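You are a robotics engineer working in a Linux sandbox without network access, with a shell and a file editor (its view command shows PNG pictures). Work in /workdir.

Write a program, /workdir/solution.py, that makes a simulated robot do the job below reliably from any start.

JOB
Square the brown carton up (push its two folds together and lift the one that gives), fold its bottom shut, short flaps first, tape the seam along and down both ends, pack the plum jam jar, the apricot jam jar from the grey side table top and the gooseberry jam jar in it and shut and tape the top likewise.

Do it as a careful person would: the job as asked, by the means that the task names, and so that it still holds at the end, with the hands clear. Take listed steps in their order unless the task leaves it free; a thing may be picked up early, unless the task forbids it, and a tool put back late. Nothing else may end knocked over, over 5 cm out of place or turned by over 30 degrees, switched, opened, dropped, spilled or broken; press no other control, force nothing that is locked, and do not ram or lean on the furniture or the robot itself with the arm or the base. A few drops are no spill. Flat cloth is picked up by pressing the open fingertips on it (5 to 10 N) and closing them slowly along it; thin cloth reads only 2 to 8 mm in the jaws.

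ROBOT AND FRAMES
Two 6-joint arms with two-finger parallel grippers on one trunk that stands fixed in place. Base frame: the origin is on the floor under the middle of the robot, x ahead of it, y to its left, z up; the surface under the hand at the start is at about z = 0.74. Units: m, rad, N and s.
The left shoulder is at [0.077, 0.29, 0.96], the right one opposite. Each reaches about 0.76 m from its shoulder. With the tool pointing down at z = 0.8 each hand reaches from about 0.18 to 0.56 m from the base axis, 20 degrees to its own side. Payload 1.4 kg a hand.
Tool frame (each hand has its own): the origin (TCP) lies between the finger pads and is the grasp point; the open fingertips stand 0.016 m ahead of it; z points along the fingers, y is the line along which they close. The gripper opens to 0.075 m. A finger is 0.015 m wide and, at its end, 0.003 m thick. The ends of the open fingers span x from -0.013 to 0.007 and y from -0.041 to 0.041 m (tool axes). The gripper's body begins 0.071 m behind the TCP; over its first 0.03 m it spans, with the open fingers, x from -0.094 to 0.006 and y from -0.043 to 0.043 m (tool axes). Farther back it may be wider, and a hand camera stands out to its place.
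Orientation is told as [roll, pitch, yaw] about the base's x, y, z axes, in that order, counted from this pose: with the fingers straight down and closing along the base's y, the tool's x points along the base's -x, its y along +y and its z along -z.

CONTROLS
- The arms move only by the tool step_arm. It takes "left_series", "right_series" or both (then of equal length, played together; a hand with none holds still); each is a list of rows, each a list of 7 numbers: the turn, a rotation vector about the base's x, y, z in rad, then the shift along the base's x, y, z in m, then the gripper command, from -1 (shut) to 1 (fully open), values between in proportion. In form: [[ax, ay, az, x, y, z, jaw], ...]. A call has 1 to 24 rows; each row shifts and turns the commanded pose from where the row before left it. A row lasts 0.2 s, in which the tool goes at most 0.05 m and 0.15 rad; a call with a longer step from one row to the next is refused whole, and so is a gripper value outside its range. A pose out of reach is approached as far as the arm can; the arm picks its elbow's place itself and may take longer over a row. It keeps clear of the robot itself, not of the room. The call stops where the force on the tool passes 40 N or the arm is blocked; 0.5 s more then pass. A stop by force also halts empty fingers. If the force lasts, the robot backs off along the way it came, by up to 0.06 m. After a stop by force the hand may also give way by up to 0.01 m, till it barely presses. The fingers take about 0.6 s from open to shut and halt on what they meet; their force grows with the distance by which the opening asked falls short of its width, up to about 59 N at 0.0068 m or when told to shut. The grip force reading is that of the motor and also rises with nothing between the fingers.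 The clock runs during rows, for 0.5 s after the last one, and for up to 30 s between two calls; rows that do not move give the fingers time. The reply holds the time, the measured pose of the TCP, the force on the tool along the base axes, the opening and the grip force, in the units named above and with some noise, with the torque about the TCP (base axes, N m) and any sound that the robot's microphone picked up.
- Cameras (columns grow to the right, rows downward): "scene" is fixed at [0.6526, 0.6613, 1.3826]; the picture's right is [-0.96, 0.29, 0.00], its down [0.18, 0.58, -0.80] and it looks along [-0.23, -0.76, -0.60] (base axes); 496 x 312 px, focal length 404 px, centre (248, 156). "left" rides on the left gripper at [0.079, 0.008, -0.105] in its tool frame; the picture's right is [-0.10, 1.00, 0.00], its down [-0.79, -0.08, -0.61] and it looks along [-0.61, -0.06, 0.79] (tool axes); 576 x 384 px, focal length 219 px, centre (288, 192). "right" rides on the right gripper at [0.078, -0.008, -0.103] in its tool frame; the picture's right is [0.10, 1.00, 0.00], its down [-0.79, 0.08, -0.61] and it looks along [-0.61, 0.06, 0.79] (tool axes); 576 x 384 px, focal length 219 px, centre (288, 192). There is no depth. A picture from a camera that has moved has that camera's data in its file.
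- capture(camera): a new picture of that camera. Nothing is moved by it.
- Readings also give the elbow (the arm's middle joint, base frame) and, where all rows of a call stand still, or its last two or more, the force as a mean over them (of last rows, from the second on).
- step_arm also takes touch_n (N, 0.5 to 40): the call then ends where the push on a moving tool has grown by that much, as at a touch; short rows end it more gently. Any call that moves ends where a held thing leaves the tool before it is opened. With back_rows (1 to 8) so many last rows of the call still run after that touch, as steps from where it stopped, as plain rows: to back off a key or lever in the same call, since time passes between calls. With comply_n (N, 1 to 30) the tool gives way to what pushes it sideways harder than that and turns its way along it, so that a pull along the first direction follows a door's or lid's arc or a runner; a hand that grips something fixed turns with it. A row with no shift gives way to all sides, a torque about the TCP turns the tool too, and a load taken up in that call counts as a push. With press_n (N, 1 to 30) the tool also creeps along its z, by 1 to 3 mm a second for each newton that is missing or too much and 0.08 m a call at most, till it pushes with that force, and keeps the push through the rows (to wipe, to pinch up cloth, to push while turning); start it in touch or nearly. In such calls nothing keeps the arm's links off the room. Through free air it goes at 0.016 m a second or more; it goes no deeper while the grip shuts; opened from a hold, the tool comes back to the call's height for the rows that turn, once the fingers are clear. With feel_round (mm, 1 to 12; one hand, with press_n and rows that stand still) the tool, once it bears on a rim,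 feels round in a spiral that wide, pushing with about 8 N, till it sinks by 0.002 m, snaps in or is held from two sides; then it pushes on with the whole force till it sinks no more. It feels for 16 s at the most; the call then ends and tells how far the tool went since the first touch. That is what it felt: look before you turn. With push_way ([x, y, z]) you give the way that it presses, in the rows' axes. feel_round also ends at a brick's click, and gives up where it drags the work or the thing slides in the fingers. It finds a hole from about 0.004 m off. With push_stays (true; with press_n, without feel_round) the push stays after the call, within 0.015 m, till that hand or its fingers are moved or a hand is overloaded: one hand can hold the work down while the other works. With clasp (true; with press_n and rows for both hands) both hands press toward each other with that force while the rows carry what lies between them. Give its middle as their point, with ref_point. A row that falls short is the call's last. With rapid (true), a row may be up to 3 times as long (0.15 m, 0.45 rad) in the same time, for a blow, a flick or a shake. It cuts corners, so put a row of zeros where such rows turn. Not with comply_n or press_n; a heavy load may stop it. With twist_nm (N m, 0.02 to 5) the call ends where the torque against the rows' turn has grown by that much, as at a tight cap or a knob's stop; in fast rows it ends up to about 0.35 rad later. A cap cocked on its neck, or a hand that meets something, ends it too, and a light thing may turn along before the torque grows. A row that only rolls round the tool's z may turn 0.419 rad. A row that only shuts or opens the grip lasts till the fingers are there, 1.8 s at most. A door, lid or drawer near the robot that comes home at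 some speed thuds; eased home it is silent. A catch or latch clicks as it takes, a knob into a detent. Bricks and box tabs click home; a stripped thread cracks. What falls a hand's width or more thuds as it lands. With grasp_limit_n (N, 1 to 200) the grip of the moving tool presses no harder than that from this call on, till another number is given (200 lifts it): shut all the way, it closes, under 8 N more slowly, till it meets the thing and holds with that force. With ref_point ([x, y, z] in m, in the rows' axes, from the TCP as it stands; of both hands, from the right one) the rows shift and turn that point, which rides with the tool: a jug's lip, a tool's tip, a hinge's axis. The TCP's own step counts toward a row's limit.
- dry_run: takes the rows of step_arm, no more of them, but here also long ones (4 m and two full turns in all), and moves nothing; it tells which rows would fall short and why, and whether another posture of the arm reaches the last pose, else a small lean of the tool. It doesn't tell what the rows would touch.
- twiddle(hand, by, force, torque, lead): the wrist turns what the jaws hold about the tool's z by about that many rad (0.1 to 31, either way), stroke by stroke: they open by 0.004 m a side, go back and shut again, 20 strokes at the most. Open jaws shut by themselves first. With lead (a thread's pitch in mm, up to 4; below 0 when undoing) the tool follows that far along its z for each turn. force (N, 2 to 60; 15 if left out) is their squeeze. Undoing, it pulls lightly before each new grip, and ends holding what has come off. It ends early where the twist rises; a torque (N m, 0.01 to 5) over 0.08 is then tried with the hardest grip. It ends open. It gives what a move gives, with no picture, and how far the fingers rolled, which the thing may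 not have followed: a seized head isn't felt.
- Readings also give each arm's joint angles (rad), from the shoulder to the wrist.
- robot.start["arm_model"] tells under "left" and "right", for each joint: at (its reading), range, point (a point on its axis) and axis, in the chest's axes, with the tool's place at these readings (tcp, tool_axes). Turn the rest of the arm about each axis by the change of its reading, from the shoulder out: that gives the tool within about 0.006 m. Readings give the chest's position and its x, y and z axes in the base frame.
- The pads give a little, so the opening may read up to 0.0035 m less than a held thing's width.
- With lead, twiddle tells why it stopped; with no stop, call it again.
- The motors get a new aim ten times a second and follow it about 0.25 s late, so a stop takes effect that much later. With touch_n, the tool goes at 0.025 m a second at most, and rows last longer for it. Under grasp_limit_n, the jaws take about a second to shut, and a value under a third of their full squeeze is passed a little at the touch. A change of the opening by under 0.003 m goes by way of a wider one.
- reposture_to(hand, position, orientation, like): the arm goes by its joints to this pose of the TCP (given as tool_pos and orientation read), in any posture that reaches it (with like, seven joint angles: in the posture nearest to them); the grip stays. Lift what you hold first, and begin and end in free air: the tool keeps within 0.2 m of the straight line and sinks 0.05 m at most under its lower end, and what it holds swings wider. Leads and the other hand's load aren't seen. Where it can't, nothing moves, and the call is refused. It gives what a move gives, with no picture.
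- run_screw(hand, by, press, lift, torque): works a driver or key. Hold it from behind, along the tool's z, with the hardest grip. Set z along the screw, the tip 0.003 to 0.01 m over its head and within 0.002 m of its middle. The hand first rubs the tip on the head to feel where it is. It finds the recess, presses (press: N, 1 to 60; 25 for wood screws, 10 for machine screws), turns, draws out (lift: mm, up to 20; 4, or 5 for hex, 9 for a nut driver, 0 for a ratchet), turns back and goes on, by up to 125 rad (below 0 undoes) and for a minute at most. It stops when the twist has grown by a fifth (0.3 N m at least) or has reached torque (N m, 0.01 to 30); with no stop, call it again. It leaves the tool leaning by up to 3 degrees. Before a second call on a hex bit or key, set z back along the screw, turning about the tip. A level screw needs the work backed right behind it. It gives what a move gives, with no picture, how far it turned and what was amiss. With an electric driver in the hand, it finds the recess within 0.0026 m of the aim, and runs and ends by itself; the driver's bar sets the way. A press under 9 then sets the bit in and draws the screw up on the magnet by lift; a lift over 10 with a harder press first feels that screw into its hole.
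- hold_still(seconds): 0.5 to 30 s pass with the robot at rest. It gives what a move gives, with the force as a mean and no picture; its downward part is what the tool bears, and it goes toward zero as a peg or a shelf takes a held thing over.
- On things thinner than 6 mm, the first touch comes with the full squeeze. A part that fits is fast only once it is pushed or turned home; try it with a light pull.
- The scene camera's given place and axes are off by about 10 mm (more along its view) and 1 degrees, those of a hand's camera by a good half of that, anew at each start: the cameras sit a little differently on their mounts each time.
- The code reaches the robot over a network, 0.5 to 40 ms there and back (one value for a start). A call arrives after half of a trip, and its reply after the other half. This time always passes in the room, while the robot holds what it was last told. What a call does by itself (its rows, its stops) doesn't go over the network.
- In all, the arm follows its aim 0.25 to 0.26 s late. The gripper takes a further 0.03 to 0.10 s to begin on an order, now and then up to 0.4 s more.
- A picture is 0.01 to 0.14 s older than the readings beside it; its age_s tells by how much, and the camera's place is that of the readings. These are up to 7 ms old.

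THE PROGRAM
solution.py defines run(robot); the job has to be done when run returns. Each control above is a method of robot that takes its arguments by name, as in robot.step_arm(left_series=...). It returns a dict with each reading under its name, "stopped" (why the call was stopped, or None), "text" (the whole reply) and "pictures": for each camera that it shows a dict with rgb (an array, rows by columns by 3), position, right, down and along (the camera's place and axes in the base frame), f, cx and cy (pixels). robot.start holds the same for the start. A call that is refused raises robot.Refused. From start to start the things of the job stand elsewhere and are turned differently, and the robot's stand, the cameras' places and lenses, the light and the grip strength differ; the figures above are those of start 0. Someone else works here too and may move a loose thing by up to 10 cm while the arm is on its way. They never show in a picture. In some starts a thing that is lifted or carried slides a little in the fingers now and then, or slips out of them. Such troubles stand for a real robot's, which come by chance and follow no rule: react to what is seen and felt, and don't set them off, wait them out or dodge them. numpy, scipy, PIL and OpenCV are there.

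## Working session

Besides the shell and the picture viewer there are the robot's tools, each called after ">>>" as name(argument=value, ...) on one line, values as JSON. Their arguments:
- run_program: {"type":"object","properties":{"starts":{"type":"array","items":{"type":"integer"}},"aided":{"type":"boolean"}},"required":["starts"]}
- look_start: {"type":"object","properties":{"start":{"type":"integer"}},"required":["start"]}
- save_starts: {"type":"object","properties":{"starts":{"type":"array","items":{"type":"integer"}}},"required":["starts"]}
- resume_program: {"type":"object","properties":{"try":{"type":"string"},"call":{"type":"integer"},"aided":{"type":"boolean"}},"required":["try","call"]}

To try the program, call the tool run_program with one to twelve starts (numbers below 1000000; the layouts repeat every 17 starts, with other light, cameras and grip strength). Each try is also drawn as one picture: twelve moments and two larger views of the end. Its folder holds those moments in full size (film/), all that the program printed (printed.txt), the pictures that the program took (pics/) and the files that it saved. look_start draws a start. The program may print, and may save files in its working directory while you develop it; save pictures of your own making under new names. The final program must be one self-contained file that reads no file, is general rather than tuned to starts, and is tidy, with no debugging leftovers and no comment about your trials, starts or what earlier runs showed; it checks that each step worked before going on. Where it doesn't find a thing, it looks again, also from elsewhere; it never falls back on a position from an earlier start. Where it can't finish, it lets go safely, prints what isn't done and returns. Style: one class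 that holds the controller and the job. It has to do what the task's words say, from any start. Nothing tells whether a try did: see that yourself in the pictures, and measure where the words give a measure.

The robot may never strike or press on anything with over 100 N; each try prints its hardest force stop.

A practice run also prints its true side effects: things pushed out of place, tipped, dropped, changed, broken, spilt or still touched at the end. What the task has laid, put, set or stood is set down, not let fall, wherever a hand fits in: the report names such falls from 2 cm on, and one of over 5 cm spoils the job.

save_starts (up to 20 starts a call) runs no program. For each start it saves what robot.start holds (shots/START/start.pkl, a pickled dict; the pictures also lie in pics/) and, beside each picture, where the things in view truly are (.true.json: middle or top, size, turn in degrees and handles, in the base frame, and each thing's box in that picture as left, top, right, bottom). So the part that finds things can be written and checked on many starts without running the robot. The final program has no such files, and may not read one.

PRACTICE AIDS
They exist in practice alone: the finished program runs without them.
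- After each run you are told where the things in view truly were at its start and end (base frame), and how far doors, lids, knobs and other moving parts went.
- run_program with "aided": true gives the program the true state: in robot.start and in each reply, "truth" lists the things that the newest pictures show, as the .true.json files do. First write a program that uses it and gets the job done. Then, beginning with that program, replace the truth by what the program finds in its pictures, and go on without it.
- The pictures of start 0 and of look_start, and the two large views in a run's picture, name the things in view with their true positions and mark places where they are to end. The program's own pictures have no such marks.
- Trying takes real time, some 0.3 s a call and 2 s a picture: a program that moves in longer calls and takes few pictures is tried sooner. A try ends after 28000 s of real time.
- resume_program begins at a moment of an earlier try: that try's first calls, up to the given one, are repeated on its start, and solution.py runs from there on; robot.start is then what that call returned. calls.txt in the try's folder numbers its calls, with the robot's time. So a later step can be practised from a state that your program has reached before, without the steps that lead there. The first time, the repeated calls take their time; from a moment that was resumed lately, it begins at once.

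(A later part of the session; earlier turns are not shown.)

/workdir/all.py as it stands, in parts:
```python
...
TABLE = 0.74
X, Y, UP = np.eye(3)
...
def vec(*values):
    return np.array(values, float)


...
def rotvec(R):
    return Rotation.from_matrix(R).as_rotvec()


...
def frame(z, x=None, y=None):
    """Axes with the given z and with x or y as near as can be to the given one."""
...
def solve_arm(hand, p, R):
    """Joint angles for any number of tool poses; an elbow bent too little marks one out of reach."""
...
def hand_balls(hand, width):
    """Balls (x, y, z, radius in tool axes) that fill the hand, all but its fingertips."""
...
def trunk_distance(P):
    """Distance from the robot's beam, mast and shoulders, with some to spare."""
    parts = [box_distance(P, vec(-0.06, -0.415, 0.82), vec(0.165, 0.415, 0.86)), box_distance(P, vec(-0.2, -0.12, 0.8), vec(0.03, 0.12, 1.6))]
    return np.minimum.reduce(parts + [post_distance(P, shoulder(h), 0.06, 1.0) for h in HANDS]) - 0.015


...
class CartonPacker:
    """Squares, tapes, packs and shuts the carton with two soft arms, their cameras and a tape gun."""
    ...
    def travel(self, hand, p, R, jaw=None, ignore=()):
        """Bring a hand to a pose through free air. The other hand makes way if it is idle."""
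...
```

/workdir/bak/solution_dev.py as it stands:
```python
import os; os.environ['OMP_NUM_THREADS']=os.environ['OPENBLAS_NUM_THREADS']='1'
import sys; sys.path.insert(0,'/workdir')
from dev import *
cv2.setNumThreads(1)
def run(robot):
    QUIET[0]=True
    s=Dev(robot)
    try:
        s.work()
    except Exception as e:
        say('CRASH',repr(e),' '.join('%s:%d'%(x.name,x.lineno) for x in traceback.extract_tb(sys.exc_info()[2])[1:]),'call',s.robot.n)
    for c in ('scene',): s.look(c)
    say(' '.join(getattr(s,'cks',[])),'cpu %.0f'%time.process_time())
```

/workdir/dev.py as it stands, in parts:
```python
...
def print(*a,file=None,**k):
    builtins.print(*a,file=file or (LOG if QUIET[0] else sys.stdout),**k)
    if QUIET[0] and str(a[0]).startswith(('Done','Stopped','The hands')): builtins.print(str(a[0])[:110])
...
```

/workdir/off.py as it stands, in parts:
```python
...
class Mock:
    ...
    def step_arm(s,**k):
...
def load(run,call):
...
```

View /workdir/v/m.png

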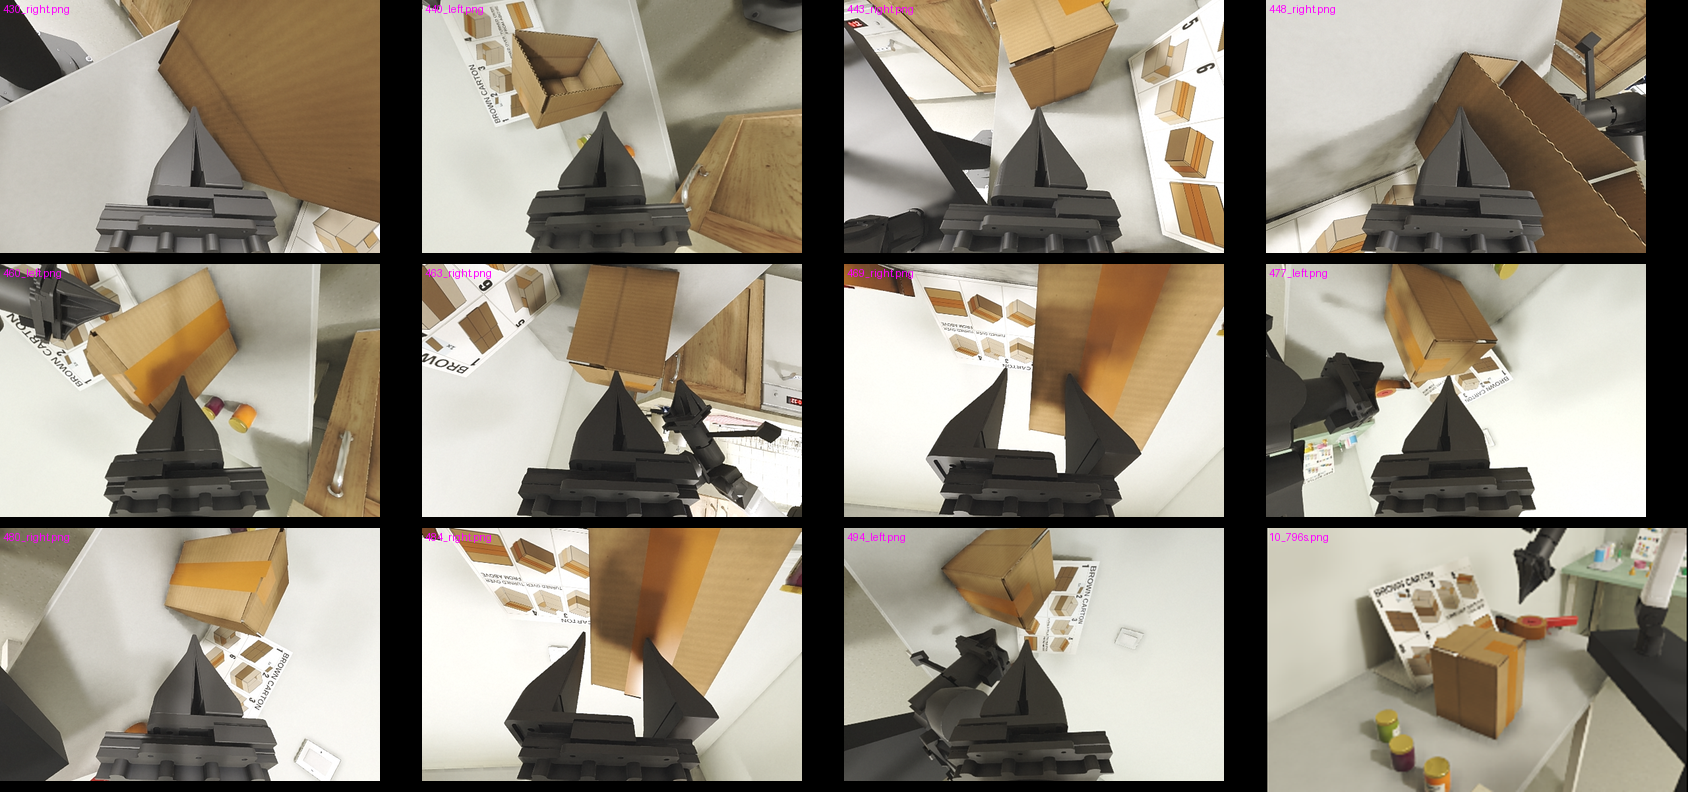

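```bash
cd /workdir; grep -h "out of reach" runs/0[0-9]*/printed.txt | cut -c1-420 | sort | uniq -c | sort -rn | head -12; echo; cat dev.py | head -60; grep -n "def show" -A14 bak/solution_dev.py | head -40
```

```text
     12 Trying again: a move was cut short: out of reach.
      3 dev.Unfinished: a move was cut short: out of reach
      2 Stopped: a move was cut short: out of reach. Not done: shutting and taping the bottom, turning the carton over
      1 dev.Unfinished: the inside of the carton is out of reach
      1 dev.Unfinished: the flap to stand the carton by is out of reach
      1 [ 0.431 -0.298  0.992] [ 0.   -0.01  0.  ] None ['right hand out of reach, approached as far as the arm can: row 4 (row 4: joint 4 at its end (1 is at the shoulder); short by 0.039 m and 0.0 rad)']
      1 [ 0.311 -0.026  0.99 ] [ 0.02 -0.    0.01] None ['right hand out of reach, approached as far as the arm can: row 4 (row 4: the arm would meet the other arm; short by 0.019 m and 0.0 rad)']
      1 [ 0.133 -0.298  0.987] [ 0.   -0.01  0.  ] None ['right hand out of reach, approached as far as the arm can: row 8 (row 8: joint 4 at its end (1 is at the shoulder); short by 0.021 m and 0.0 rad)']
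      1 Stopped: the lower flap is out of reach. Not done: squaring the carton, standing it bottom up, shutting and ta
      1 Stopped: the inside of the carton is out of reach. Not done: packing the plum jam jar, packing the apricot jam
      1 Stopped: a move was cut short: out of reach. Not done: turning the carton over, packing the plum jam jar, packing the apricot jam jar, packing the gooseberry jam jar, looking at the packed carton, shutting and taping the top.
      1 STOP None ['left hand out of reach, approached as far as the arm can: row 18 (row 18: the arm would meet the other arm; short by 0.003 m and 0.0 rad)']

import traceback,glob,pickle,os,sys,time,json
open('/workdir/all.py','w').write(''.join(open(_f).read() for _f in sorted(glob.glob('/workdir/src/*.py'))))
exec(compile(open('/workdir/all.py').read(),'/workdir/all.py','exec'))
LOG=open('log.txt','w',buffering=1)
np.set_printoptions(precision=4,suppress=True,linewidth=170)
import builtins
QUIET=[False]; SPY=[False]
def print(*a,file=None,**k):
    builtins.print(*a,file=file or (LOG if QUIET[0] else sys.stdout),**k)
    if QUIET[0] and str(a[0]).startswith(('Done','Stopped','The hands')): builtins.print(str(a[0])[:110])
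def say(*a):
    builtins.print(*a); builtins.print(*a,file=LOG)
def f(v,d=0): return '('+','.join('%.*f'%(d,x+0.) for x in np.round(v,d))+')'
class Spy:
    def __init__(s,robot): s._r=robot; s.start=robot.start; s.Refused=robot.Refused; s.n=0; s.last=None; s.T={}; s.seen=[]; s.note(robot.start)
    def note(s,r):
        if r.get('truth'): s.seen=[t['name'].replace('brown carton ','') for t in r['truth']]; s.T.update(zip(s.seen,r['truth']))
    def __getattr__(s,k):
        def call(**kw):
            r=getattr(s._r,k)(**kw); s.n+=1; s.last=k; s.note(r)
            for l in r['text'].split('\n'):
                if 'out of reach' in l or 'sound' in l or 'heard' in l: print('   [%d] %s'%(s.n,l[:200]))
            if r.get('stopped'): print('   [%d] STOP %s'%(s.n,r['stopped'][:160]))
            return r
        return call
class Dev(CartonPacker):
    def __init__(s,robot,run=None,call=None):
        spy=Spy(robot); t=robot.start['t']
        if t>0:
            for fn in sorted(glob.glob('/workdir/runs/*/ck_*_%.1f.pkl'%t if run is None else '/workdir/runs/%s*/ck_%d_*.pkl'%(run,call)),reverse=True):
                d,n,T,rp=pickle.load(open(fn,'rb'))
                if np.abs(np.array(rp['right_tool_pos']+rp['left_tool_pos'])-(list(robot.start['right_tool_pos'])+list(robot.start['left_tool_pos']))).max()<(0.0015 if run is None else 0.02): break
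            else: raise RuntimeError('no checkpoint')
            s.jars={}; s.taped=set(); s.square=False; s.packed=set(); s.idle=set(); s.heard=set(); s.lens={h:dict(name=h,f=219.,centre=vec(288,192)) for h in HANDS}; s.__dict__.update(d); s.robot=spy; spy.n=n; spy.T={**T,**spy.T}; s.reply=robot.start; s.obstacles={}; s.rebuild()
        else: super().__init__(spy)
    first=0; upto=None
    def steps(s): return super().steps()[s.first:s.upto]
    def send(s,goals):
        try: super().send(goals)
        except Unfinished:
            for h in goals: print('      gaps',h,{n:int(g*1000) for n,g in s.gaps(h,s.joints(h),other=s.joints(OTHER[h])).items() if g<0.05},f(s.joints(h),2))
            raise
    def choose(s,what,hand,p,R,cost,width=0.0,enough=0.02,**o):
        sc,i=s.best(hand,p,R,cost,width,enough,**o)
        if i is None:
            q=s.posture(hand,p,np.broadcast_to(R,p.shape+(3,))); m=joint_margin(q); ok=np.nonzero(m.min(1)>0.03)[0]
            print('  no choice',hand,'feasible per column',(m>0.03).sum(0),'all',len(ok),'of',len(m))
            if len(ok):
                ok=ok[::len(ok)//300+1]; g=s.gaps(hand,q[ok],width=width,**o); k=np.minimum.reduce(list(g.values())).min(1).argmax()
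                print('   best room',{n:f(x[k]*1000) for n,x in g.items() if x[k].min()<0.005})
            else:
                k=m.min(1).argmax(); print('   best',f(m[k],2),f(q[k,m[k].argmin()],2))
            raise Unfinished(what+' is out of reach')
        return i
    def route(s,hand,goal,width,ignore=()):
        r=super().route(hand,goal,width,ignore)
        if r is None:
            for q in (s.aim[hand],goal): print('   no route',hand,f(true_pose(hand,q,s.errors[hand])[0],3),f(q,2),{n:int(g*1000) for n,g in s.gaps(hand,q,width,ignore).items() if g<0.04})
        return r
    def rebuild(s):
```

```bash
cd /workdir; for r in runs/081_start*; do echo $r; grep -A9 "^tip right" $r/printed.txt | sed -n 2,10p | grep -E "^ *\[?[0-9]|left|right" | cut -c1-170 | sed -n 2,6p; done 2>/dev/null | head -60; sed -n '/^def contrast/,/^def outline/p' src/b_things.py; grep -n "def seam" -A8 src/e_flaps.py; grep -n "^LONG\|^SHORT\|^CARD\|^FLAP\|^DEEP\|^HEIGHT\|^WALLS" src/*.py
```

```text
runs/081_start21
runs/081_start22
runs/081_start23
runs/081_start24
runs/081_start25
runs/081_start26
runs/081_start27
runs/081_start28
runs/081_start30
runs/081_start32
runs/081_start34
runs/081_start35
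def contrast(view, line, across):
    """How much the tint of a strip differs from that of the card beside it, at points along it; nan where it doesn't show."""
    pixels = project(view, line + vec(-0.012, 0, 0.012, -0.045, 0.045)[:, None, None] * across)
    strength = sample(view['strength'], pixels)
    tint = strength * np.exp(1j * np.radians(sample(view['hue'], pixels)))
    shown = in_sight(view, pixels).all(0) & (strength[3:] > 0.2).all(0)
    return np.where(shown, np.abs(tint[:3].mean(0) - tint[3:].mean(0)), np.nan)


def outline(view, pieces):
4:    def seam(self):
5-        """Middle of the upper face, and the direction along it from the right hand's end to the left hand's."""
6-        along = self.axes[:, 0]
7-        return self.middle() + (DEEP + CARD) / 2 * UP, along * np.sign(along @ (shoulder('left') - self.middle()))
8-
9-    def upper_flaps(self):
10-        """The short flaps and the long flaps that are uppermost, each by the hand that folds it."""
11-        end, way = 'top' if self.axes[2, 1] > 0 else 'bottom', self.seam()[1]
12-        short = sorted(('left', 'right'), key=lambda wall: self.panel(wall)[1][:, 2] @ way)
src/b_things.py:5:LONG, SHORT, DEEP, CARD, FLAP = 0.2, 0.14, 0.096, 0.004, 0.07
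src/b_things.py:7:WALLS = ('front', 'left', 'back', 'right')
```

```bash
cd /workdir; sed -n '60,200p' dev.py | cut -c1-260; ls runs/081_start21; grep -h "out of reach" runs/0[78]*/log.txt | cut -c1-230 | sed 's/\[[0-9]*\]//' | sed 's/row [0-9]*//g; s/short by.*//' | sort | uniq -c | sort -rn | head; for r in runs/081_start2[1-3]; do grep -A8 "^tip right" $r/log.txt | cut -c1-170; done
```

```text
    def rebuild(s):
        e=s.edge; s.note_leaflet(*s.leaflet); s.note_edge(*e); s.note_gun(*s.gun)
        for n,p in s.jars.items(): s.note_jar(n,p)
        for v in s.held.values():
            if v: v['obstacle']=s.obstacles.get(v['name']) if v['obstacle'] else None
        s.obstacles={k:v for k,v in s.obstacles.items() if k in getattr(s,'okeys',s.obstacles)}
    def ck(s,name):
        name={'finding':'found','squaring':'squared','standing':'standing','shutting':'taped','looking':'packed'}.get(name.split()[0]) or ('gun' if 'gun' in name else 'flipped' if 'over' in name.split() else name.split()[2] if 'packing' in name else name)
        d={k:v for k,v in s.__dict__.items() if k not in ('robot','reply','obstacles','held')}
        d['held']={h:v and {**v,'obstacle':bool(v['obstacle'])} for h,v in s.held.items()}; d['okeys']=list(s.obstacles)
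        if s.robot.last!='step_arm': s.stay(1)
        pickle.dump((d,s.robot.n,s.robot.T,{k:list(s.reply[k]) for k in ('right_tool_pos','left_tool_pos')}),open('ck_%d_%.1f.pkl'%(s.robot.n,s.reply['t']),'wb')); print('CK',name,'call',s.robot.n,'t %.0f cpu %.0f'%(s.reply['t'],time.process_time())); s.cks=ge
    def trouble(s,e):
        t='!%d %s @%s'%(s.robot.n,str(e)[:70],'<'.join(x.name for x in traceback.extract_tb(e.__traceback__)[:0:-1] if x.name not in ('<lambda>','send','play','go','persist'))); print(t); s.cks=getattr(s,'cks',[])+['\n'+t+'\n']
        if s.robot.T: s.look('scene'); s.state()
    def spot_gun(s,views):
        ok=super().spot_gun(views); o='     gun %s %s'%(ok,f(np.array(s.sure),2))
        if 'red tape gun' in s.robot.seen and s.gun is not None:
            p,A=s.truth_gun(); o+=' err%s %.1f tilt %s'%(f((s.gun[0]-p)*1000),rotvec(s.gun[1]@A.T)[2]*57.3,s.robot.T['red tape gun']['tilt'])
        print('[%d]'%s.robot.n,o); return ok
    def spot_jar(s,name,views):
        s.sure=(0,0); ok=super().spot_jar(name,views); o='     jar %s %s %s'%(name,ok,f(np.array(s.sure),2)); t=s.robot.T.get(name+' jam jar')
        if t and name in s.jars: o+=' err%s tilt %s %s'%(f((s.jars[name]-s.cal(t['centre'])+0.031*UP)*1000),t.get('tilt'),'' if t['name'] in s.robot.seen else 'old')
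        print('[%d]'%s.robot.n,o); return ok
    def spot_carton(s,views):
        was=s.middle(); ok=super().spot_carton(views)
        print('[%d]'%s.robot.n,'     carton',ok,'moved',f((s.middle()-was)*1000),'y',f(s.axes[:,1],2),'open %.1f'%np.degrees(s.opening),' '.join('%s%s:%d'%(k[0][0],k[1][0],np.degrees(x)) for k,x in s.flaps.items() if abs(x)>0.03)); s.compare(); return ok
    def compare(s):
        if sum(n.endswith(('flap','wall')) for n in s.robot.seen)<3: return
        keep=s.origin,s.axes,s.opening,dict(s.flaps); s.truth_carton(); s.origin,s.axes,s.opening,s.flaps=keep
    def calibrate(s,views,**k):
        n=super().calibrate(views,**k)
        if 'inside' in s.robot.T:
            o,a=s.truth_flat(); s.gauge=(s.axes@a.T,s.origin-s.axes@a.T@o); print('gauge',f((s.origin-o)*1000,1),f(rotvec(s.axes@a.T)*1000))
        return n
    def spot_leaflet(s,views):
        ok=super().spot_leaflet(views); t=s.robot.T.get('carton leaflet')
        if t: M=turn(UP*np.radians(t['yaw'])); print('     leaflet err',f((s.leaflet[0]-s.cal(vec(*t['centre'][:2],.74)-0.0965*M[:,1]))@M*1000),'%.1f'%(rotvec(s.leaflet[1]@M.T)[2]*57.3))
        return ok
    def truth_obstacles(s):
        T=s.robot.T
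        for n,t in T.items():
            if 'jar' in n and (n in s.robot.seen or n.split()[0] not in s.jars): s.note_jar(n.split()[0],s.cal(t['centre'])-0.031*UP)
        for n,p in s.jars.items(): s.note_jar(n,p)
        if not any(s.held.values()):
            if 'red tape gun' in s.robot.seen or ('red tape gun' in T and getattr(s,'gun',None) is None): s.note_gun(*s.truth_gun())
            elif getattr(s,'gun',None) is not None: s.note_gun(*s.gun)
        if 'carton leaflet' in T:
            t=T['carton leaflet']; M=s.gauge[0]@turn(UP*np.radians(t['yaw'])); p=s.cal(vec(*t['centre'][:2],.74)); s.note_leaflet(p-0.0965*M[:,1],M)
    def look(s,name):
        v=super().look(name); st=[x.name for x in traceback.extract_stack()[-5:-1]]
        pickle.dump(dict(view={k:x for k,x in v.items() if k not in('warm','grey','hue','strength','evidence')},T=s.robot.T,seen=s.robot.seen,gauge=s.gauge,stack=st,
             state={k:getattr(s,k,None) for k in ('origin','axes','opening','flaps','gun','jars','errors','mount','aim','leaflet','jaw','square')},held={h:x and x['name'] for h,x in s.held.items()}),open('view_%04d.pkl'%s.robot.n,'wb'))
        return v
    def truth_flat(s):
        t=s.robot.T['inside']; u=heading(np.radians(t['yaw']+180)); v=np.cross(u,UP)
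        return vec(*t['top'][:2],.74)+0.042*v,np.column_stack([u,v,UP])
    def loc(s,p): return (p-s.origin)@s.axes
    def show(s,*hands,pt=None):
        o='[%d]'%s.robot.n; pt0=pt
        for h in hands:
            pt=s.working_point(h) if pt0 is None else pt0
            p,R=s.pose(h); a,Ra=s.aimed(h)
            o+=' |%s tip%s e%s r%.0f F%s w%.1f'%(h[0],f(s.loc(p+R@pt)*1000,1),f((p+R@pt-a-Ra@pt)@s.axes*1000,1),np.linalg.norm(rotvec(R@Ra.T))*57.3,f(s.exerted(h,pt)@s.axes,1),s.width(h)*1000)
        print(o)
    def state(s):
        if not s.robot.T or s.origin is None: return
        T=s.robot.T; o=' '.join('%s%s:%d'%(n[0],n.split()[1][0],T[n]['now']) for n in sorted(s.robot.seen) if 'now' in T[n] and abs(T[n]['now'])>1.5 and not n.startswith(('back wall','right wall')))
        t=T.get('brown carton',{}); print('    ',o,'| F',f((s.loc(s.cal(t.get('centre',(0,0,0))))-(0,0,0.002))*1000),t.get('yaw'),t.get('tilt'),'' if 'brown carton' in s.robot.seen else 'old')
    gauge=(np.eye(3),np.zeros(3))
    def cal(s,p): return s.gauge[0]@np.array(p,float)+s.gauge[1]
    def truth_carton(s):
        """Carton pose, opening and flaps from the newest true state."""
        T=s.robot.T; names=[n for n in s.robot.seen if n.endswith(('flap','wall')) or n=='brown carton']
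        key=lambda n:'front' if n=='brown carton' else n.split()[0] if n.endswith('wall') else tuple(n.split()[:2])
        for n in names:
            if n.endswith('flap'): s.flaps[key(n)]=np.radians(T[n]['now'])
            if n.endswith('wall'): s.opening=np.radians(180-T[n]['now'] if 'back' in n else T[n]['now'])
        P=carton_panels(s.opening,s.flaps); a=[];b=[]
        for n in names:
            o,A,lo,hi=P[key(n)]; a.append(o+A@(lo+hi)/2); b.append(s.cal(T[n]['centre']))
        a,b=np.array(a),np.array(b); U,S,V=np.linalg.svd((b-b.mean(0)).T@(a-a.mean(0))); M=U@np.diag([1,1,-np.linalg.det(U@V)])@V
        o=b.mean(0)-M@a.mean(0); print('     truth',len(a),'res %.1f'%(np.abs(a@M.T+o-b).max()*1000),'moved',f((o-s.origin)*1000),f(rotvec(M@s.axes.T)*57.3,1),'open %.1f'%np.degrees(s.opening),' '.join('%s%s:%d'%(k[0][0],k[1][0],np.degrees(x)) for k,x in s.fla
        s.origin,s.axes=o,M
    def spy(s,cam='scene'):
        if SPY[0] and s.robot.T: s.look(cam); s.compare()
    def probe(s,names):
        if not SPY[0]: return
        s.robot.capture(camera='scene'); s.robot.capture(camera='left') if SPY[0]>1 else 0
        keep=s.origin,s.axes,s.opening,dict(s.flaps); T=s.robot.T; o=''
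        import io,contextlib
        s.truth_carton()
        for h,n in names.items():
            p,R=s.pose(h); c,A=s.panel(n); w=s.width(h); t=[(p+R@(TIP+k*Y*w/2)-c)@A for k in (-1,1)]; t.sort(key=lambda x:x[2])
            o+='  %s flap %.0f outer%s inner%s w%.0f give%s'%(h[0],np.degrees(s.flaps.get(n,0)),f(t[0]*1000),f(t[1]*1000),w*1000,f(s.give(h)*1000))
        print('      ',o); s.origin,s.axes,s.opening,s.flaps=keep
    def truth_gun(s):
        t=s.robot.T['red tape gun']; g=getattr(s,'gauge',(np.eye(3),0)); return g[0]@vec(*t['centre'])+g[1],g[0]@turn(UP*np.radians(t['yaw']))
    def gunstate(s):
        t=s.robot.T['red tape gun']; print('     gun',f(np.array(t['centre'])*1000),t['yaw'],t['tilt'],t.get('handles'),'' if 'red tape gun' in s.robot.seen else 'old')
    def give(s,h):
        return (solve_arm(h,*s.sent[h])-s.joints(h))
    def peek(s,h,target,want,dist=(0.16,0.26)):
        P,R,q=s.viewpoints(h,target,dist,count=30000,steep=-0.1)
        d=unit(P+R@s.mount[h][0]-target); i=(d@unit(want)).argmax(); print('peek from',f(d[i],2))
        s.travel(h,P[i],R[i]); return s.look(h)
class Taper:
    def __init__(t,s,*a): t.s=s; t.top,t.way=a or s.seam(); t.B=np.column_stack([t.way,np.cross(UP,t.way),UP]); t.a=1.68
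    def rep(t,tag):
        s=t.s; p,R=s.pose('right'); q=p+R@s.held['right']['point']-t.top; F=s.exerted('right'); pl,Rl=s.pose('left'); X=R@GUN_IN_TOOL[:,0]@t.B
        print('[%d]'%s.robot.n,tag,'roller',f(q@t.B*1000,1),'a %.0f'%np.degrees(np.arctan2(-X[2],-X[0])),'F',f(F@t.B,1),'left',f((pl+Rl@TIP-t.top)@t.B*1000),f(s.exerted('left')@t.B,1))
    def to(t,x,z,F=None,step=0.005,a=None,rest=0):
        s=t.s; t.a=t.a if a is None else np.radians(a)
        s.go(right=[s.gun_pose(t.top+x*t.way+z*UP,t.way,t.a)],step=step,swing=0.05,pushes=None if F is None else {'right':F[0]*t.way+F[1]*UP},rest=rest); t.rep('%d %d'%(x*1000,z*1000))
calls.txt
ck_153_284.8.pkl
ck_206_375.4.pkl
ck_226_423.1.pkl
ck_257_466.1.pkl
ck_304_576.4.pkl
ck_348_631.3.pkl
ck_370_677.4.pkl
ck_377_698.2.pkl
ck_384_711.2.pkl
ck_396_747.7.pkl
ck_403_758.5.pkl
ck_441_828.6.pkl
ck_483_899.1.pkl
ck_528_973.5.pkl
ck_565_1041.3.pkl
ck_572_1049.9.pkl
ck_599_1085.7.pkl
ck_624_1144.6.pkl
ck_700_1236.8.pkl
ck_70_149.5.pkl
ck_723_1284.2.pkl
ck_730_1305.1.pkl
ck_737_1317.5.pkl
ck_750_1352.8.pkl
ck_757_1362.2.pkl
ck_89_178.8.pkl
film
film.png
log.txt
pics
printed.txt
solution.py
view_0005.pkl
view_0008.pkl
view_0011.pkl
view_0014.pkl
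view_0018.pkl
view_0021.pkl
view_0024.pkl
view_0027.pkl
view_0032.pkl
view_0035.pkl
view_0038.pkl
view_0041.pkl
view_0044.pkl
view_0047.pkl
view_0050.pkl
view_0053.pkl
view_0056.pkl
view_0059.pkl
view_0062.pkl
view_0065.pkl
view_0069.pkl
view_0073.pkl
view_0079.pkl
view_0088.pkl
view_0094.pkl
view_0105.pkl
view_0109.pkl
view_0120.pkl
view_0124.pkl
view_0133.pkl
view_0136.pkl
view_0140.pkl
view_0149.pkl
view_0152.pkl
view_0156.pkl
view_0166.pkl
view_0202.pkl
view_0205.pkl
view_0211.pkl
view_0222.pkl
view_0225.pkl
view_0231.pkl
view_0253.pkl
view_0256.pkl
view_0276.pkl
view_0279.pkl
view_0297.pkl
view_0300.pkl
view_0303.pkl
view_0308.pkl
view_0344.pkl
view_0347.pkl
view_0351.pkl
view_0399.pkl
view_0402.pkl
view_0409.pkl
view_0420.pkl
view_0423.pkl
view_0427.pkl
view_0437.pkl
view_0440.pkl
view_0445.pkl
view_0457.pkl
view_0462.pkl
view_0465.pkl
view_0487.pkl
view_0500.pkl
view_0505.pkl
view_0508.pkl
view_0533.pkl
view_0544.pkl
view_0549.pkl
view_0568.pkl
view_0571.pkl
view_0576.pkl
view_0595.pkl
view_0598.pkl
view_0617.pkl
view_0620.pkl
view_0623.pkl
view_0627.pkl
view_0633.pkl
view_0657.pkl
view_0695.pkl
view_0699.pkl
view_0704.pkl
view_0753.pkl
view_0756.pkl
view_0761.pkl
     12 Trying again: a move was cut short: out of reach.
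      9     right hand out of reach, approached as far as the arm can:  (: the arm would meet the other arm; 
      6 Trying again: the inside of the carton is out of reach.
      6     left hand out of reach, approached as far as the arm can:  (: the arm would meet the other arm; 
      5 Trying again: the lower flap is out of reach.
      4     right hand out of reach, approached as far as the arm can:  (: joint 4 at its end (1 is at the shoulder); 
      3 Trying again: the gooseberry jar is out of reach.
      2 Trying again: the gun is out of reach.
      2 Stopped: a move was cut short: out of reach. Not done: shutting and taping the bottom, turning the carton over, packing the plum jam jar, packing the apricot jam jar, packing the gooseberry jam jar, looking at the packed carton, s
      2 !82 the gun is out of reach @drag<ready_gun
tip right 0.0 (0.24,0.75,-0.62) (0.19,0.59,0.78)
     confirm the carton right 67267 0.00
[411] |l tip(43.9,73.1,147.0) e(6.7,1.2,-3.4) r2 F(-2.0,-0.2,-5.2) w0.0 |r tip(31.2,73.3,2.4) e(-6.0,1.3,4.9) r1 F(-0.4,-2.5,2.6) w0.0
[413] |l tip(67.8,-97.4,145.0) e(5.6,1.6,-5.4) r2 F(-2.2,-0.6,-4.4) w0.0 |r tip(53.1,-96.2,1.8) e(-9.1,2.8,4.4) r2 F(1.1,-1.3,3.9) w0.0
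[415] |l tip(-42.0,-14.9,142.4) e(5.8,-10.9,-8.0) r2 F(-2.5,0.8,-4.6) w0.0 |r tip(-53.6,-12.3,3.8) e(-5.8,-8.3,6.3) r2 F(0.3,0.7,5.0) w0.0
     fit 0.960
[423]      carton True moved (1,-6,0) y (0.00,0.00,1.00) open 87.5 fb:90 lb:88 bb:89 rb:88 ft:-7
     truth 11 res 0.9 moved (-2,-2,0) (0.0,0.1,0.1) open 87.2 fb:90 lb:91 bb:90 rb:88
carry right 1.97
tip right 0.0 (0.24,0.75,-0.62) (0.19,0.59,0.78)
     confirm the carton right 57988 0.02
[676] |l tip(39.5,72.9,145.1) e(2.3,0.9,-5.4) r1 F(0.6,-0.9,-4.1) w0.0 |r tip(36.7,71.3,1.5) e(-0.5,-0.7,4.0) r1 F(-0.9,-2.5,1.2) w0.0
[678] |l tip(65.7,-96.8,146.5) e(3.6,2.2,-3.9) r1 F(-0.2,-0.7,-4.6) w0.0 |r tip(61.4,-103.3,1.0) e(-0.8,-4.3,3.5) r2 F(-0.4,-1.6,1.7) w0.0
[680] |l tip(-45.1,-4.7,144.0) e(2.7,-0.7,-6.5) r1 F(-0.2,-0.1,-4.4) w0.0 |r tip(-47.4,-6.6,1.2) e(0.4,-2.6,3.7) r1 F(-0.1,-2.4,1.8) w0.0
     fit 0.958
[688]      carton True moved (-7,1,1) y (0.00,0.00,1.00) open 87.4 fb:89 lb:87 bb:89 rb:87 ft:11 bt:2
     truth 11 res 0.9 moved (4,-3,0) (0.0,-0.1,2.0) open 87.2 fb:90 lb:87 bb:90 rb:89
carry right 1.83
tip right 0.0 (0.29,0.73,-0.62) (0.69,-0.61,-0.39)
     confirm the carton right 94403 0.02
[495] |l tip(-45.0,70.2,4.1) e(-2.1,-1.8,6.1) r1 F(-0.1,-0.2,4.1) w0.0 |r tip(-41.5,69.3,143.6) e(1.4,-2.8,-6.9) r2 F(0.0,-4.5,0.0) w0.0
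[497] |l tip(-69.5,-99.6,2.1) e(-1.7,-0.6,4.0) r1 F(0.1,-0.2,4.4) w0.0 |r tip(-68.5,-100.4,145.1) e(-0.7,-1.4,-5.4) r2 F(0.4,-4.2,0.3) w0.0
[499] |l tip(39.6,-5.3,3.9) e(-2.6,-1.3,5.9) r1 F(0.5,-0.2,4.5) w0.0 |r tip(42.7,-7.6,143.4) e(0.5,-3.7,-7.1) r2 F(0.0,-4.2,0.3) w0.0
     fit 0.941
[507]      carton True moved (-14,3,1) y (0.00,0.00,1.00) open 87.5 fb:89 lb:89 bb:90 rb:89 ft:6 lt:3 bt:2 rt:1
     truth 11 res 1.0 moved (1,0,0) (0.3,-0.3,-0.4) open 87.4 fb:89 lb:89 bb:90 rb:89
carry right 2.01
```

```bash
cd /workdir; cp solution.py bak/solution_084.py; for r in runs/0{79,80,81}_start*; do grep -A3 "^tip right" $r/log.txt | grep "|l tip" | sed -n 2p | python -c "
import sys,re
for l in sys.stdin:
    e=[float(x.split(',')[2]) for x in re.findall(r' e\(([^)]*)\)',l)]; print('%.0f'%abs(e[0]-e[1]),end=' ')"; done; echo
cat > solution.py <<'EOF'
import numpy as np, json
exec(open('/workdir/bak/solution_084.py').read())
def run(robot):
    s=CartonPacker(robot)
    np.set_printoptions(precision=4,suppress=True)
    s.obstacles['unseen']=lambda P: P[...,2]-TABLE-0.1
    j=json.load(open('/workdir/runs/085_start49/pics/568_right.json'))
    A=np.column_stack([j['right'],j['down'],j['along']]); U,_,V=np.linalg.svd(A); A=U@V
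    place,axes=s.mount['right']; R=A@axes.T; p=np.array(j['position'])-R@place
    print('read pose',p,solve_arm('right',p,R))
    b=hand_balls('right',0.056)
    def dry(tag,p,R):
        p0,R0=s.sent['right']
        mid=vec(0.25,-0.52,0.9); a=rotvec(R@R0.T)
        rows=[[*a,*(mid-p0),0.5],[0,0,0,*(p-mid),0.5]]+[[0,0,0,0,0,-0.01,0.5]]*8
        d=trunk_distance(p-0.07*UP+b[:,:3]@R.T)-b[:,3]
        print(tag,'%.3f'%d.min(),d.argmin(),robot.dry_run(right_series=[[float(x) for x in r] for r in rows])['text'][:420])
    for dy in (0,-0.01,-0.02,-0.03):
        dry('dy %.2f'%dy,p+dy*Y,R)
    # does the other hand keep its command?
    s.obstacles={}
    def tell(t): print(t,'L',s.reply['left_tool_pos'],s.reply['left_ft_force'],'R',s.reply['right_tool_pos'],s.reply['right_ft_force'],s.reply['stopped'],[l for l in s.reply['text'].split('\n') if 'reach' in l])
    def raw(l,r):
        s.reply=robot.step_arm(left_series=[[0,0,0,*x,-1.0] for x in l],right_series=[[0,0,0,*x,-1.0] for x in r])
    s.travel('left',vec(0.42,-0.05,0.79),frame(-UP,x=-X),jaw=-1.0,ignore=['arm']) if False else None
    s.travel('right',vec(0.3,-0.3,0.9),frame(-UP,x=-X),jaw=-1.0)
    s.travel('left',vec(0.44,-0.06,0.80),frame(-UP,x=-X),jaw=-1.0); tell('over')
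    Z=(0,0,0)
    raw([(0,0,-0.01)]*7+[Z]*2,[Z]*9); tell('pressed')
    raw([Z]*3,[Z]*3); tell('still')
    raw([Z]*8,[(0,0,0.04)]*8); tell('right out of reach')
    raw([Z]*3,[Z]*3); tell('still')
    raw([Z]*4,[(0,0,-0.01)]*2+[Z]*2); tell('right 2 cm down')
    for _ in range(3):
        raw([Z]*12,[(0,0,-0.015)]*12); tell('right down')
        if s.reply['stopped']: break
    raw([Z]*3,[Z]*3); tell('still')
    raise RuntimeError('exploration only')
EOF
```

```text
7 9 8 38 9 9 4 8 6 10 7 9 9 12 9 11 7 11 5 6 8 
```

>>> run_program(starts=[49], aided=true)

```text
start 49: the program crashed; ended at 22 s after 16 calls; force stops 1, the hardest at 40 N; side effects: jam carton back is still touched; jam carton left bottom is still touched; picture: runs/086_start49/film.png
truly, at the start (base frame, m): brown carton middle [0.428, -0.141, 0.742], turned -141.0 degrees; plum jam jar middle [0.575, -0.079, 0.771], turned -46.0 degrees; brown carton inside top [0.402, -0.109, 0.813], turned -141.0 degrees; apricot jam jar middle [0.416, 0.033, 0.772], turned 118.0 degrees; gooseberry jam jar middle [0.627, -0.14, 0.771], turned 169.0 degrees; brown carton back top flap middle [0.372, -0.294, 0.751], turned to 0.0 degrees (shut 90.0, open 0.0); carton leaflet middle [0.526, -0.427, 0.873], turned -135.0 degrees; brown carton back wall middle [0.319, -0.229, 0.751], turned to 178.0 degrees (shut 90.0, open 0.0); brown carton front top flap middle [0.481, -0.207, 0.742], turned to 0.0 degrees (shut 90.0, open 0.0); brown carton left top flap middle [0.502, -0.185, 0.748], turned to 0.0 degrees (shut 90.0, open 0.0); brown carton left bottom flap middle [0.401, -0.06, 0.748], turned to 0.0 degrees (shut 90.0, open 0.0); brown carton front bottom flap middle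 [0.375, -0.076, 0.742], turned to -0.0 degrees (shut 90.0, open 0.0); brown carton back bottom flap middle [0.267, -0.164, 0.751], turned to 0.0 degrees (shut 90.0, open 0.0); brown carton left wall middle [0.452, -0.122, 0.748], turned to 2.0 degrees (shut 90.0, open 0.0); red tape gun middle [0.139, -0.442, 0.769], turned -50.0 degrees
truly, at the end (base frame, m): brown carton middle [0.428, -0.141, 0.744], turned -141.0 degrees; plum jam jar middle [0.575, -0.079, 0.771], turned -46.0 degrees; brown carton inside top [0.4, -0.11, 0.816], turned -141.0 degrees; apricot jam jar middle [0.416, 0.034, 0.771], turned 117.0 degrees; gooseberry jam jar middle [0.627, -0.14, 0.771], turned 169.0 degrees; brown carton left bottom flap middle [0.401, -0.06, 0.751], turned to 0.5 degrees (shut 90.0, open 0.0); brown carton right top flap middle [0.346, -0.31, 0.743], turned to 0.2 degrees (shut 90.0, open 0.0); brown carton front bottom flap middle [0.375, -0.076, 0.744], turned to -0.1 degrees (shut 90.0, open 0.0); brown carton right wall middle [0.296, -0.248, 0.742], turned to 2.0 degrees (shut 90.0, open 0.0); brown carton back top flap middle [0.372, -0.295, 0.75], turned to 0.0 degrees (shut 90.0, open 0.0); brown carton back wall middle [0.319, -0.229, 0.75], turned to 178.0 degrees (shut 90.0, open 0.0); brown carton left wall middle [0.451, -0.123, 0.751], turned to 2.0 degrees (shut 90.0, open 0.0); brown carton back bottom flap middle [0.266, -0.164, 0.75], turned to 0.0 degrees (shut 90.0, open 0.0); brown carton left top flap middle [0.502, -0.185, 0.751], turned to 0.0 degrees (shut 90.0, open 0.0); brown carton front top flap middle [0.481, -0.207, 0.744], turned to 0.1 degrees (shut 90.0, open 0.0); red tape gun middle [0.139, -0.442, 0.769], turned -50.0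 degrees
truly, parts that move: brown carton back top flap turns from 90 (shut) to 0 (open) degrees: 0 at the start, 0 to 0 on the way, 0 at the end; brown carton back wall turns from 90 (shut) to 0 (open) degrees: 178 at the start, 178 to 178 on the way, 178 at the end; brown carton front top flap turns from 90 (shut) to 0 (open) degrees: 0 at the start, 0 to 0.1 on the way, 0.1 at the end; brown carton left top flap turns from 90 (shut) to 0 (open) degrees: 0 at the start, 0 to 0 on the way, 0 at the end; brown carton left bottom flap turns from 90 (shut) to 0 (open) degrees: 0 at the start, 0 to 0.5 on the way, 0.5 at the end; brown carton front bottom flap turns from 90 (shut) to 0 (open) degrees: -0 at the start, -0.1 to -0 on the way, -0.1 at the end; brown carton back bottom flap turns from 90 (shut) to 0 (open) degrees: 0 at the start, 0 to 0 on the way, 0 at the end; brown carton left wall turns from 90 (shut) to 0 (open) degrees: 2 at the start, 2 to 2 on the way, 2 at the end
 7, 8, 9, 10 (row 1: joint 6 at its end (1 is at the shoulder); short by 0.115 m and 1.274 rad; no clear posture reaches the last pose from here; it does with the tool turned by [0.262, -0.035, 0.017] rad about the base axes)
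dy -0.01 0.017 9 right hand would fall short: row 1, 2, 3, 4, 5, 6, 7, 8, 9, 10 (row 1: joint 6 at its end (1 is at the shoulder); short by 0.115 m and 1.274 rad; another posture of the arm reaches the last pose)
dy -0.02 0.027 9 right hand would fall short: row 1, 2, 3, 4, 5, 6, 7, 8, 9, 10 (row 1: joint 6 at its end (1 is at the shoulder); short by 0.115 m and 1.274 rad; another posture of the arm reaches the last pose)
dy -0.03 0.037 9 right hand would fall short: row 1, 2, 3, 4, 5, 6, 7, 8, 9, 10 (row 1: joint 6 at its end (1 is at the shoulder); short by 0.115 m and 1.274 rad; another posture of the arm reaches the last pose)
over L [0.4161, -0.0392, 0.7899] [5.0, -3.3, -2.9] R [0.3021, -0.3002, 0.902] [1.5, -1.0, 0.3] None []
pressed L [0.4228, -0.0462, 0.7655] [-7.0, 6.5, 9.7] R [0.302, -0.3002, 0.9019] [1.7, 0.7, 0.1] None []
still L [0.4228, -0.0462, 0.7655] [-6.7, 5.7, 10.5] R [0.302, -0.3002, 0.9019] [1.6, -1.0, 0.3] None []
right out of reach L [0.4228, -0.0462, 0.7655] [-7.0, 6.0, 9.1] R [0.303, -0.2995, 1.037] [-0.9, 0.1, -1.8] None ['right hand out of reach, approached as far as the arm can: row 4 (row 4: joint 4 at its end (1 is at the shoulder); short by 0.025 m and 0.0 rad)']
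still L [0.4228, -0.0462, 0.7655] [-5.2, 5.9, 9.7] R [0.3032, -0.2998, 1.0369] [-0.8, -1.5, -1.9] None []
right 2 cm down L [0.4228, -0.0463, 0.7655] [-5.6, 4.5, 9.4] R [0.3015, -0.2994, 1.0179] [1.9, -0.8, 0.0] None []
right down L [0.4227, -0.0463, 0.7656] [-5.9, 5.5, 9.4] R [0.3032, -0.2993, 0.8406] [1.5, 0.1, 1.4] None []
right down L [0.4202, -0.0439, 0.7731] [6.8, -4.9, -0.3] R [0.3004, -0.2993, 0.7667] [1.2, 0.8, 0.0] stopped in row 8 (right hand): the force on the tool passed its limit at 40 N (the readings are from after the stop); the commanded pose is now the measured one []
still L [0.4207, -0.0445, 0.7705] [3.5, -2.2, 0.0] R [0.3012, -0.2991, 0.7657] [0.1, -0.4, 1.8] None []
Traceback (most recent call last):
  File "solution.py", line 38, in run
    raise RuntimeError('exploration only')
RuntimeError: exploration only
```

```bash
cd /workdir; cp bak/solution_084.py solution.py; cat runs/086_start49/calls.txt; head -c 700 runs/086_start49/printed.txt; grep -h "out of reach, appr" runs/0*/log.txt | cut -c1-200 | awk '{$1="";print}' | sort | uniq | head -30
```

```text
1 0.0 s dry_run
2 0.0 s dry_run
3 0.0 s dry_run
4 0.0 s dry_run
5 1.4 s step_arm
6 3.9 s step_arm
7 5.2 s step_arm
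8 8.7 s step_arm
9 11.0 s step_arm
10 12.2 s step_arm
11 13.5 s step_arm
12 14.6 s step_arm
13 15.9 s step_arm
14 18.8 s step_arm
15 20.9 s step_arm
16 22.0 s step_arm
read pose [ 0.1388 -0.4996  0.828 ] [-1.4614 -0.0685  2.5632  0.6522  1.4863  1.818 ]
dy 0.00 0.007 9 right hand would fall short: row 1, 2, 3, 4, 5, 6, 7, 8, 9, 10 (row 1: joint 6 at its end (1 is at the shoulder); short by 0.115 m and 1.274 rad; no clear posture reaches the last pose from here; it does with the tool turned by [0.262, -0.035, 0.017] rad about the base axes)
dy -0.01 0.017 9 right hand would fall short: row 1, 2, 3, 4, 5, 6, 7, 8, 9, 10 (row 1: joint 6 at its end (1 is at the shoulder); short by 0.115 m and 1.274 rad; another posture of the arm reaches the last pose)
dy -0.02 0.027 9 right hand would fall short: row 1, 2, 3, 4, 5, 6, 7, 8, 9, 10 (row 1: joint 6 at its end (1 left hand out of reach, approached as far as the arm can: row 1 (row 1: the arm can't take that pose from this posture; short by 0.0 m and 0.052 rad)
 left hand out of reach, approached as far as the arm can: row 1 (row 1: the arm would meet the other arm; short by 0.003 m and 0.017 rad)
 left hand out of reach, approached as far as the arm can: row 11 (row 11: the arm would meet the other arm; short by 0.023 m and 0.087 rad)
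 left hand out of reach, approached as far as the arm can: row 15 (row 15: the arm would meet the other arm; short by 0.012 m and 0.087 rad)
 left hand out of reach, approached as far as the arm can: row 18 (row 18: the arm would meet the other arm; short by 0.013 m and 0.052 rad)
 left hand out of reach, approached as far as the arm can: row 24 (row 24: the arm would meet the other arm; short by 0.004 m and 0.017 rad)
 left hand out of reach, approached as far as the arm can: row 7 (row 7: the arm would meet the other arm; short by 0.023 m and 0.017 rad)
 right hand out of reach, approached as far as the arm can: row 1 (row 1: joint 4 at its end (1 is at the shoulder); short by 0.003 m and 0.0 rad)
 right hand out of reach, approached as far as the arm can: row 1 (row 1: the arm would meet the other arm; short by 0.02 m and 0.087 rad)
 right hand out of reach, approached as far as the arm can: row 1 (row 1: the arm would meet the other arm; short by 0.021 m and 0.087 rad)
 right hand out of reach, approached as far as the arm can: row 1 (row 1: the arm would meet the other arm; short by 0.022 m and 0.087 rad)
 right hand out of reach, approached as far as the arm can: row 2 (row 2: the arm would meet the other arm; short by 0.014 m and 0.087 rad)
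 right hand out of reach, approached as far as the arm can: row 21 (row 21: joint 4 at its end (1 is at the shoulder); short by 0.01 m and 0.052 rad)
 right hand out of reach, approached as far as the arm can: row 24 (row 24: joint 4 at its end (1 is at the shoulder); short by 0.022 m and 0.087 rad)
 right hand out of reach, approached as far as the arm can: row 4 (row 4: the arm would meet the other arm; short by 0.012 m and 0.105 rad)
 right hand out of reach, approached as far as the arm can: row 9 (row 9: joint 4 at its end (1 is at the shoulder); short by 0.01 m and 0.035 rad)
```

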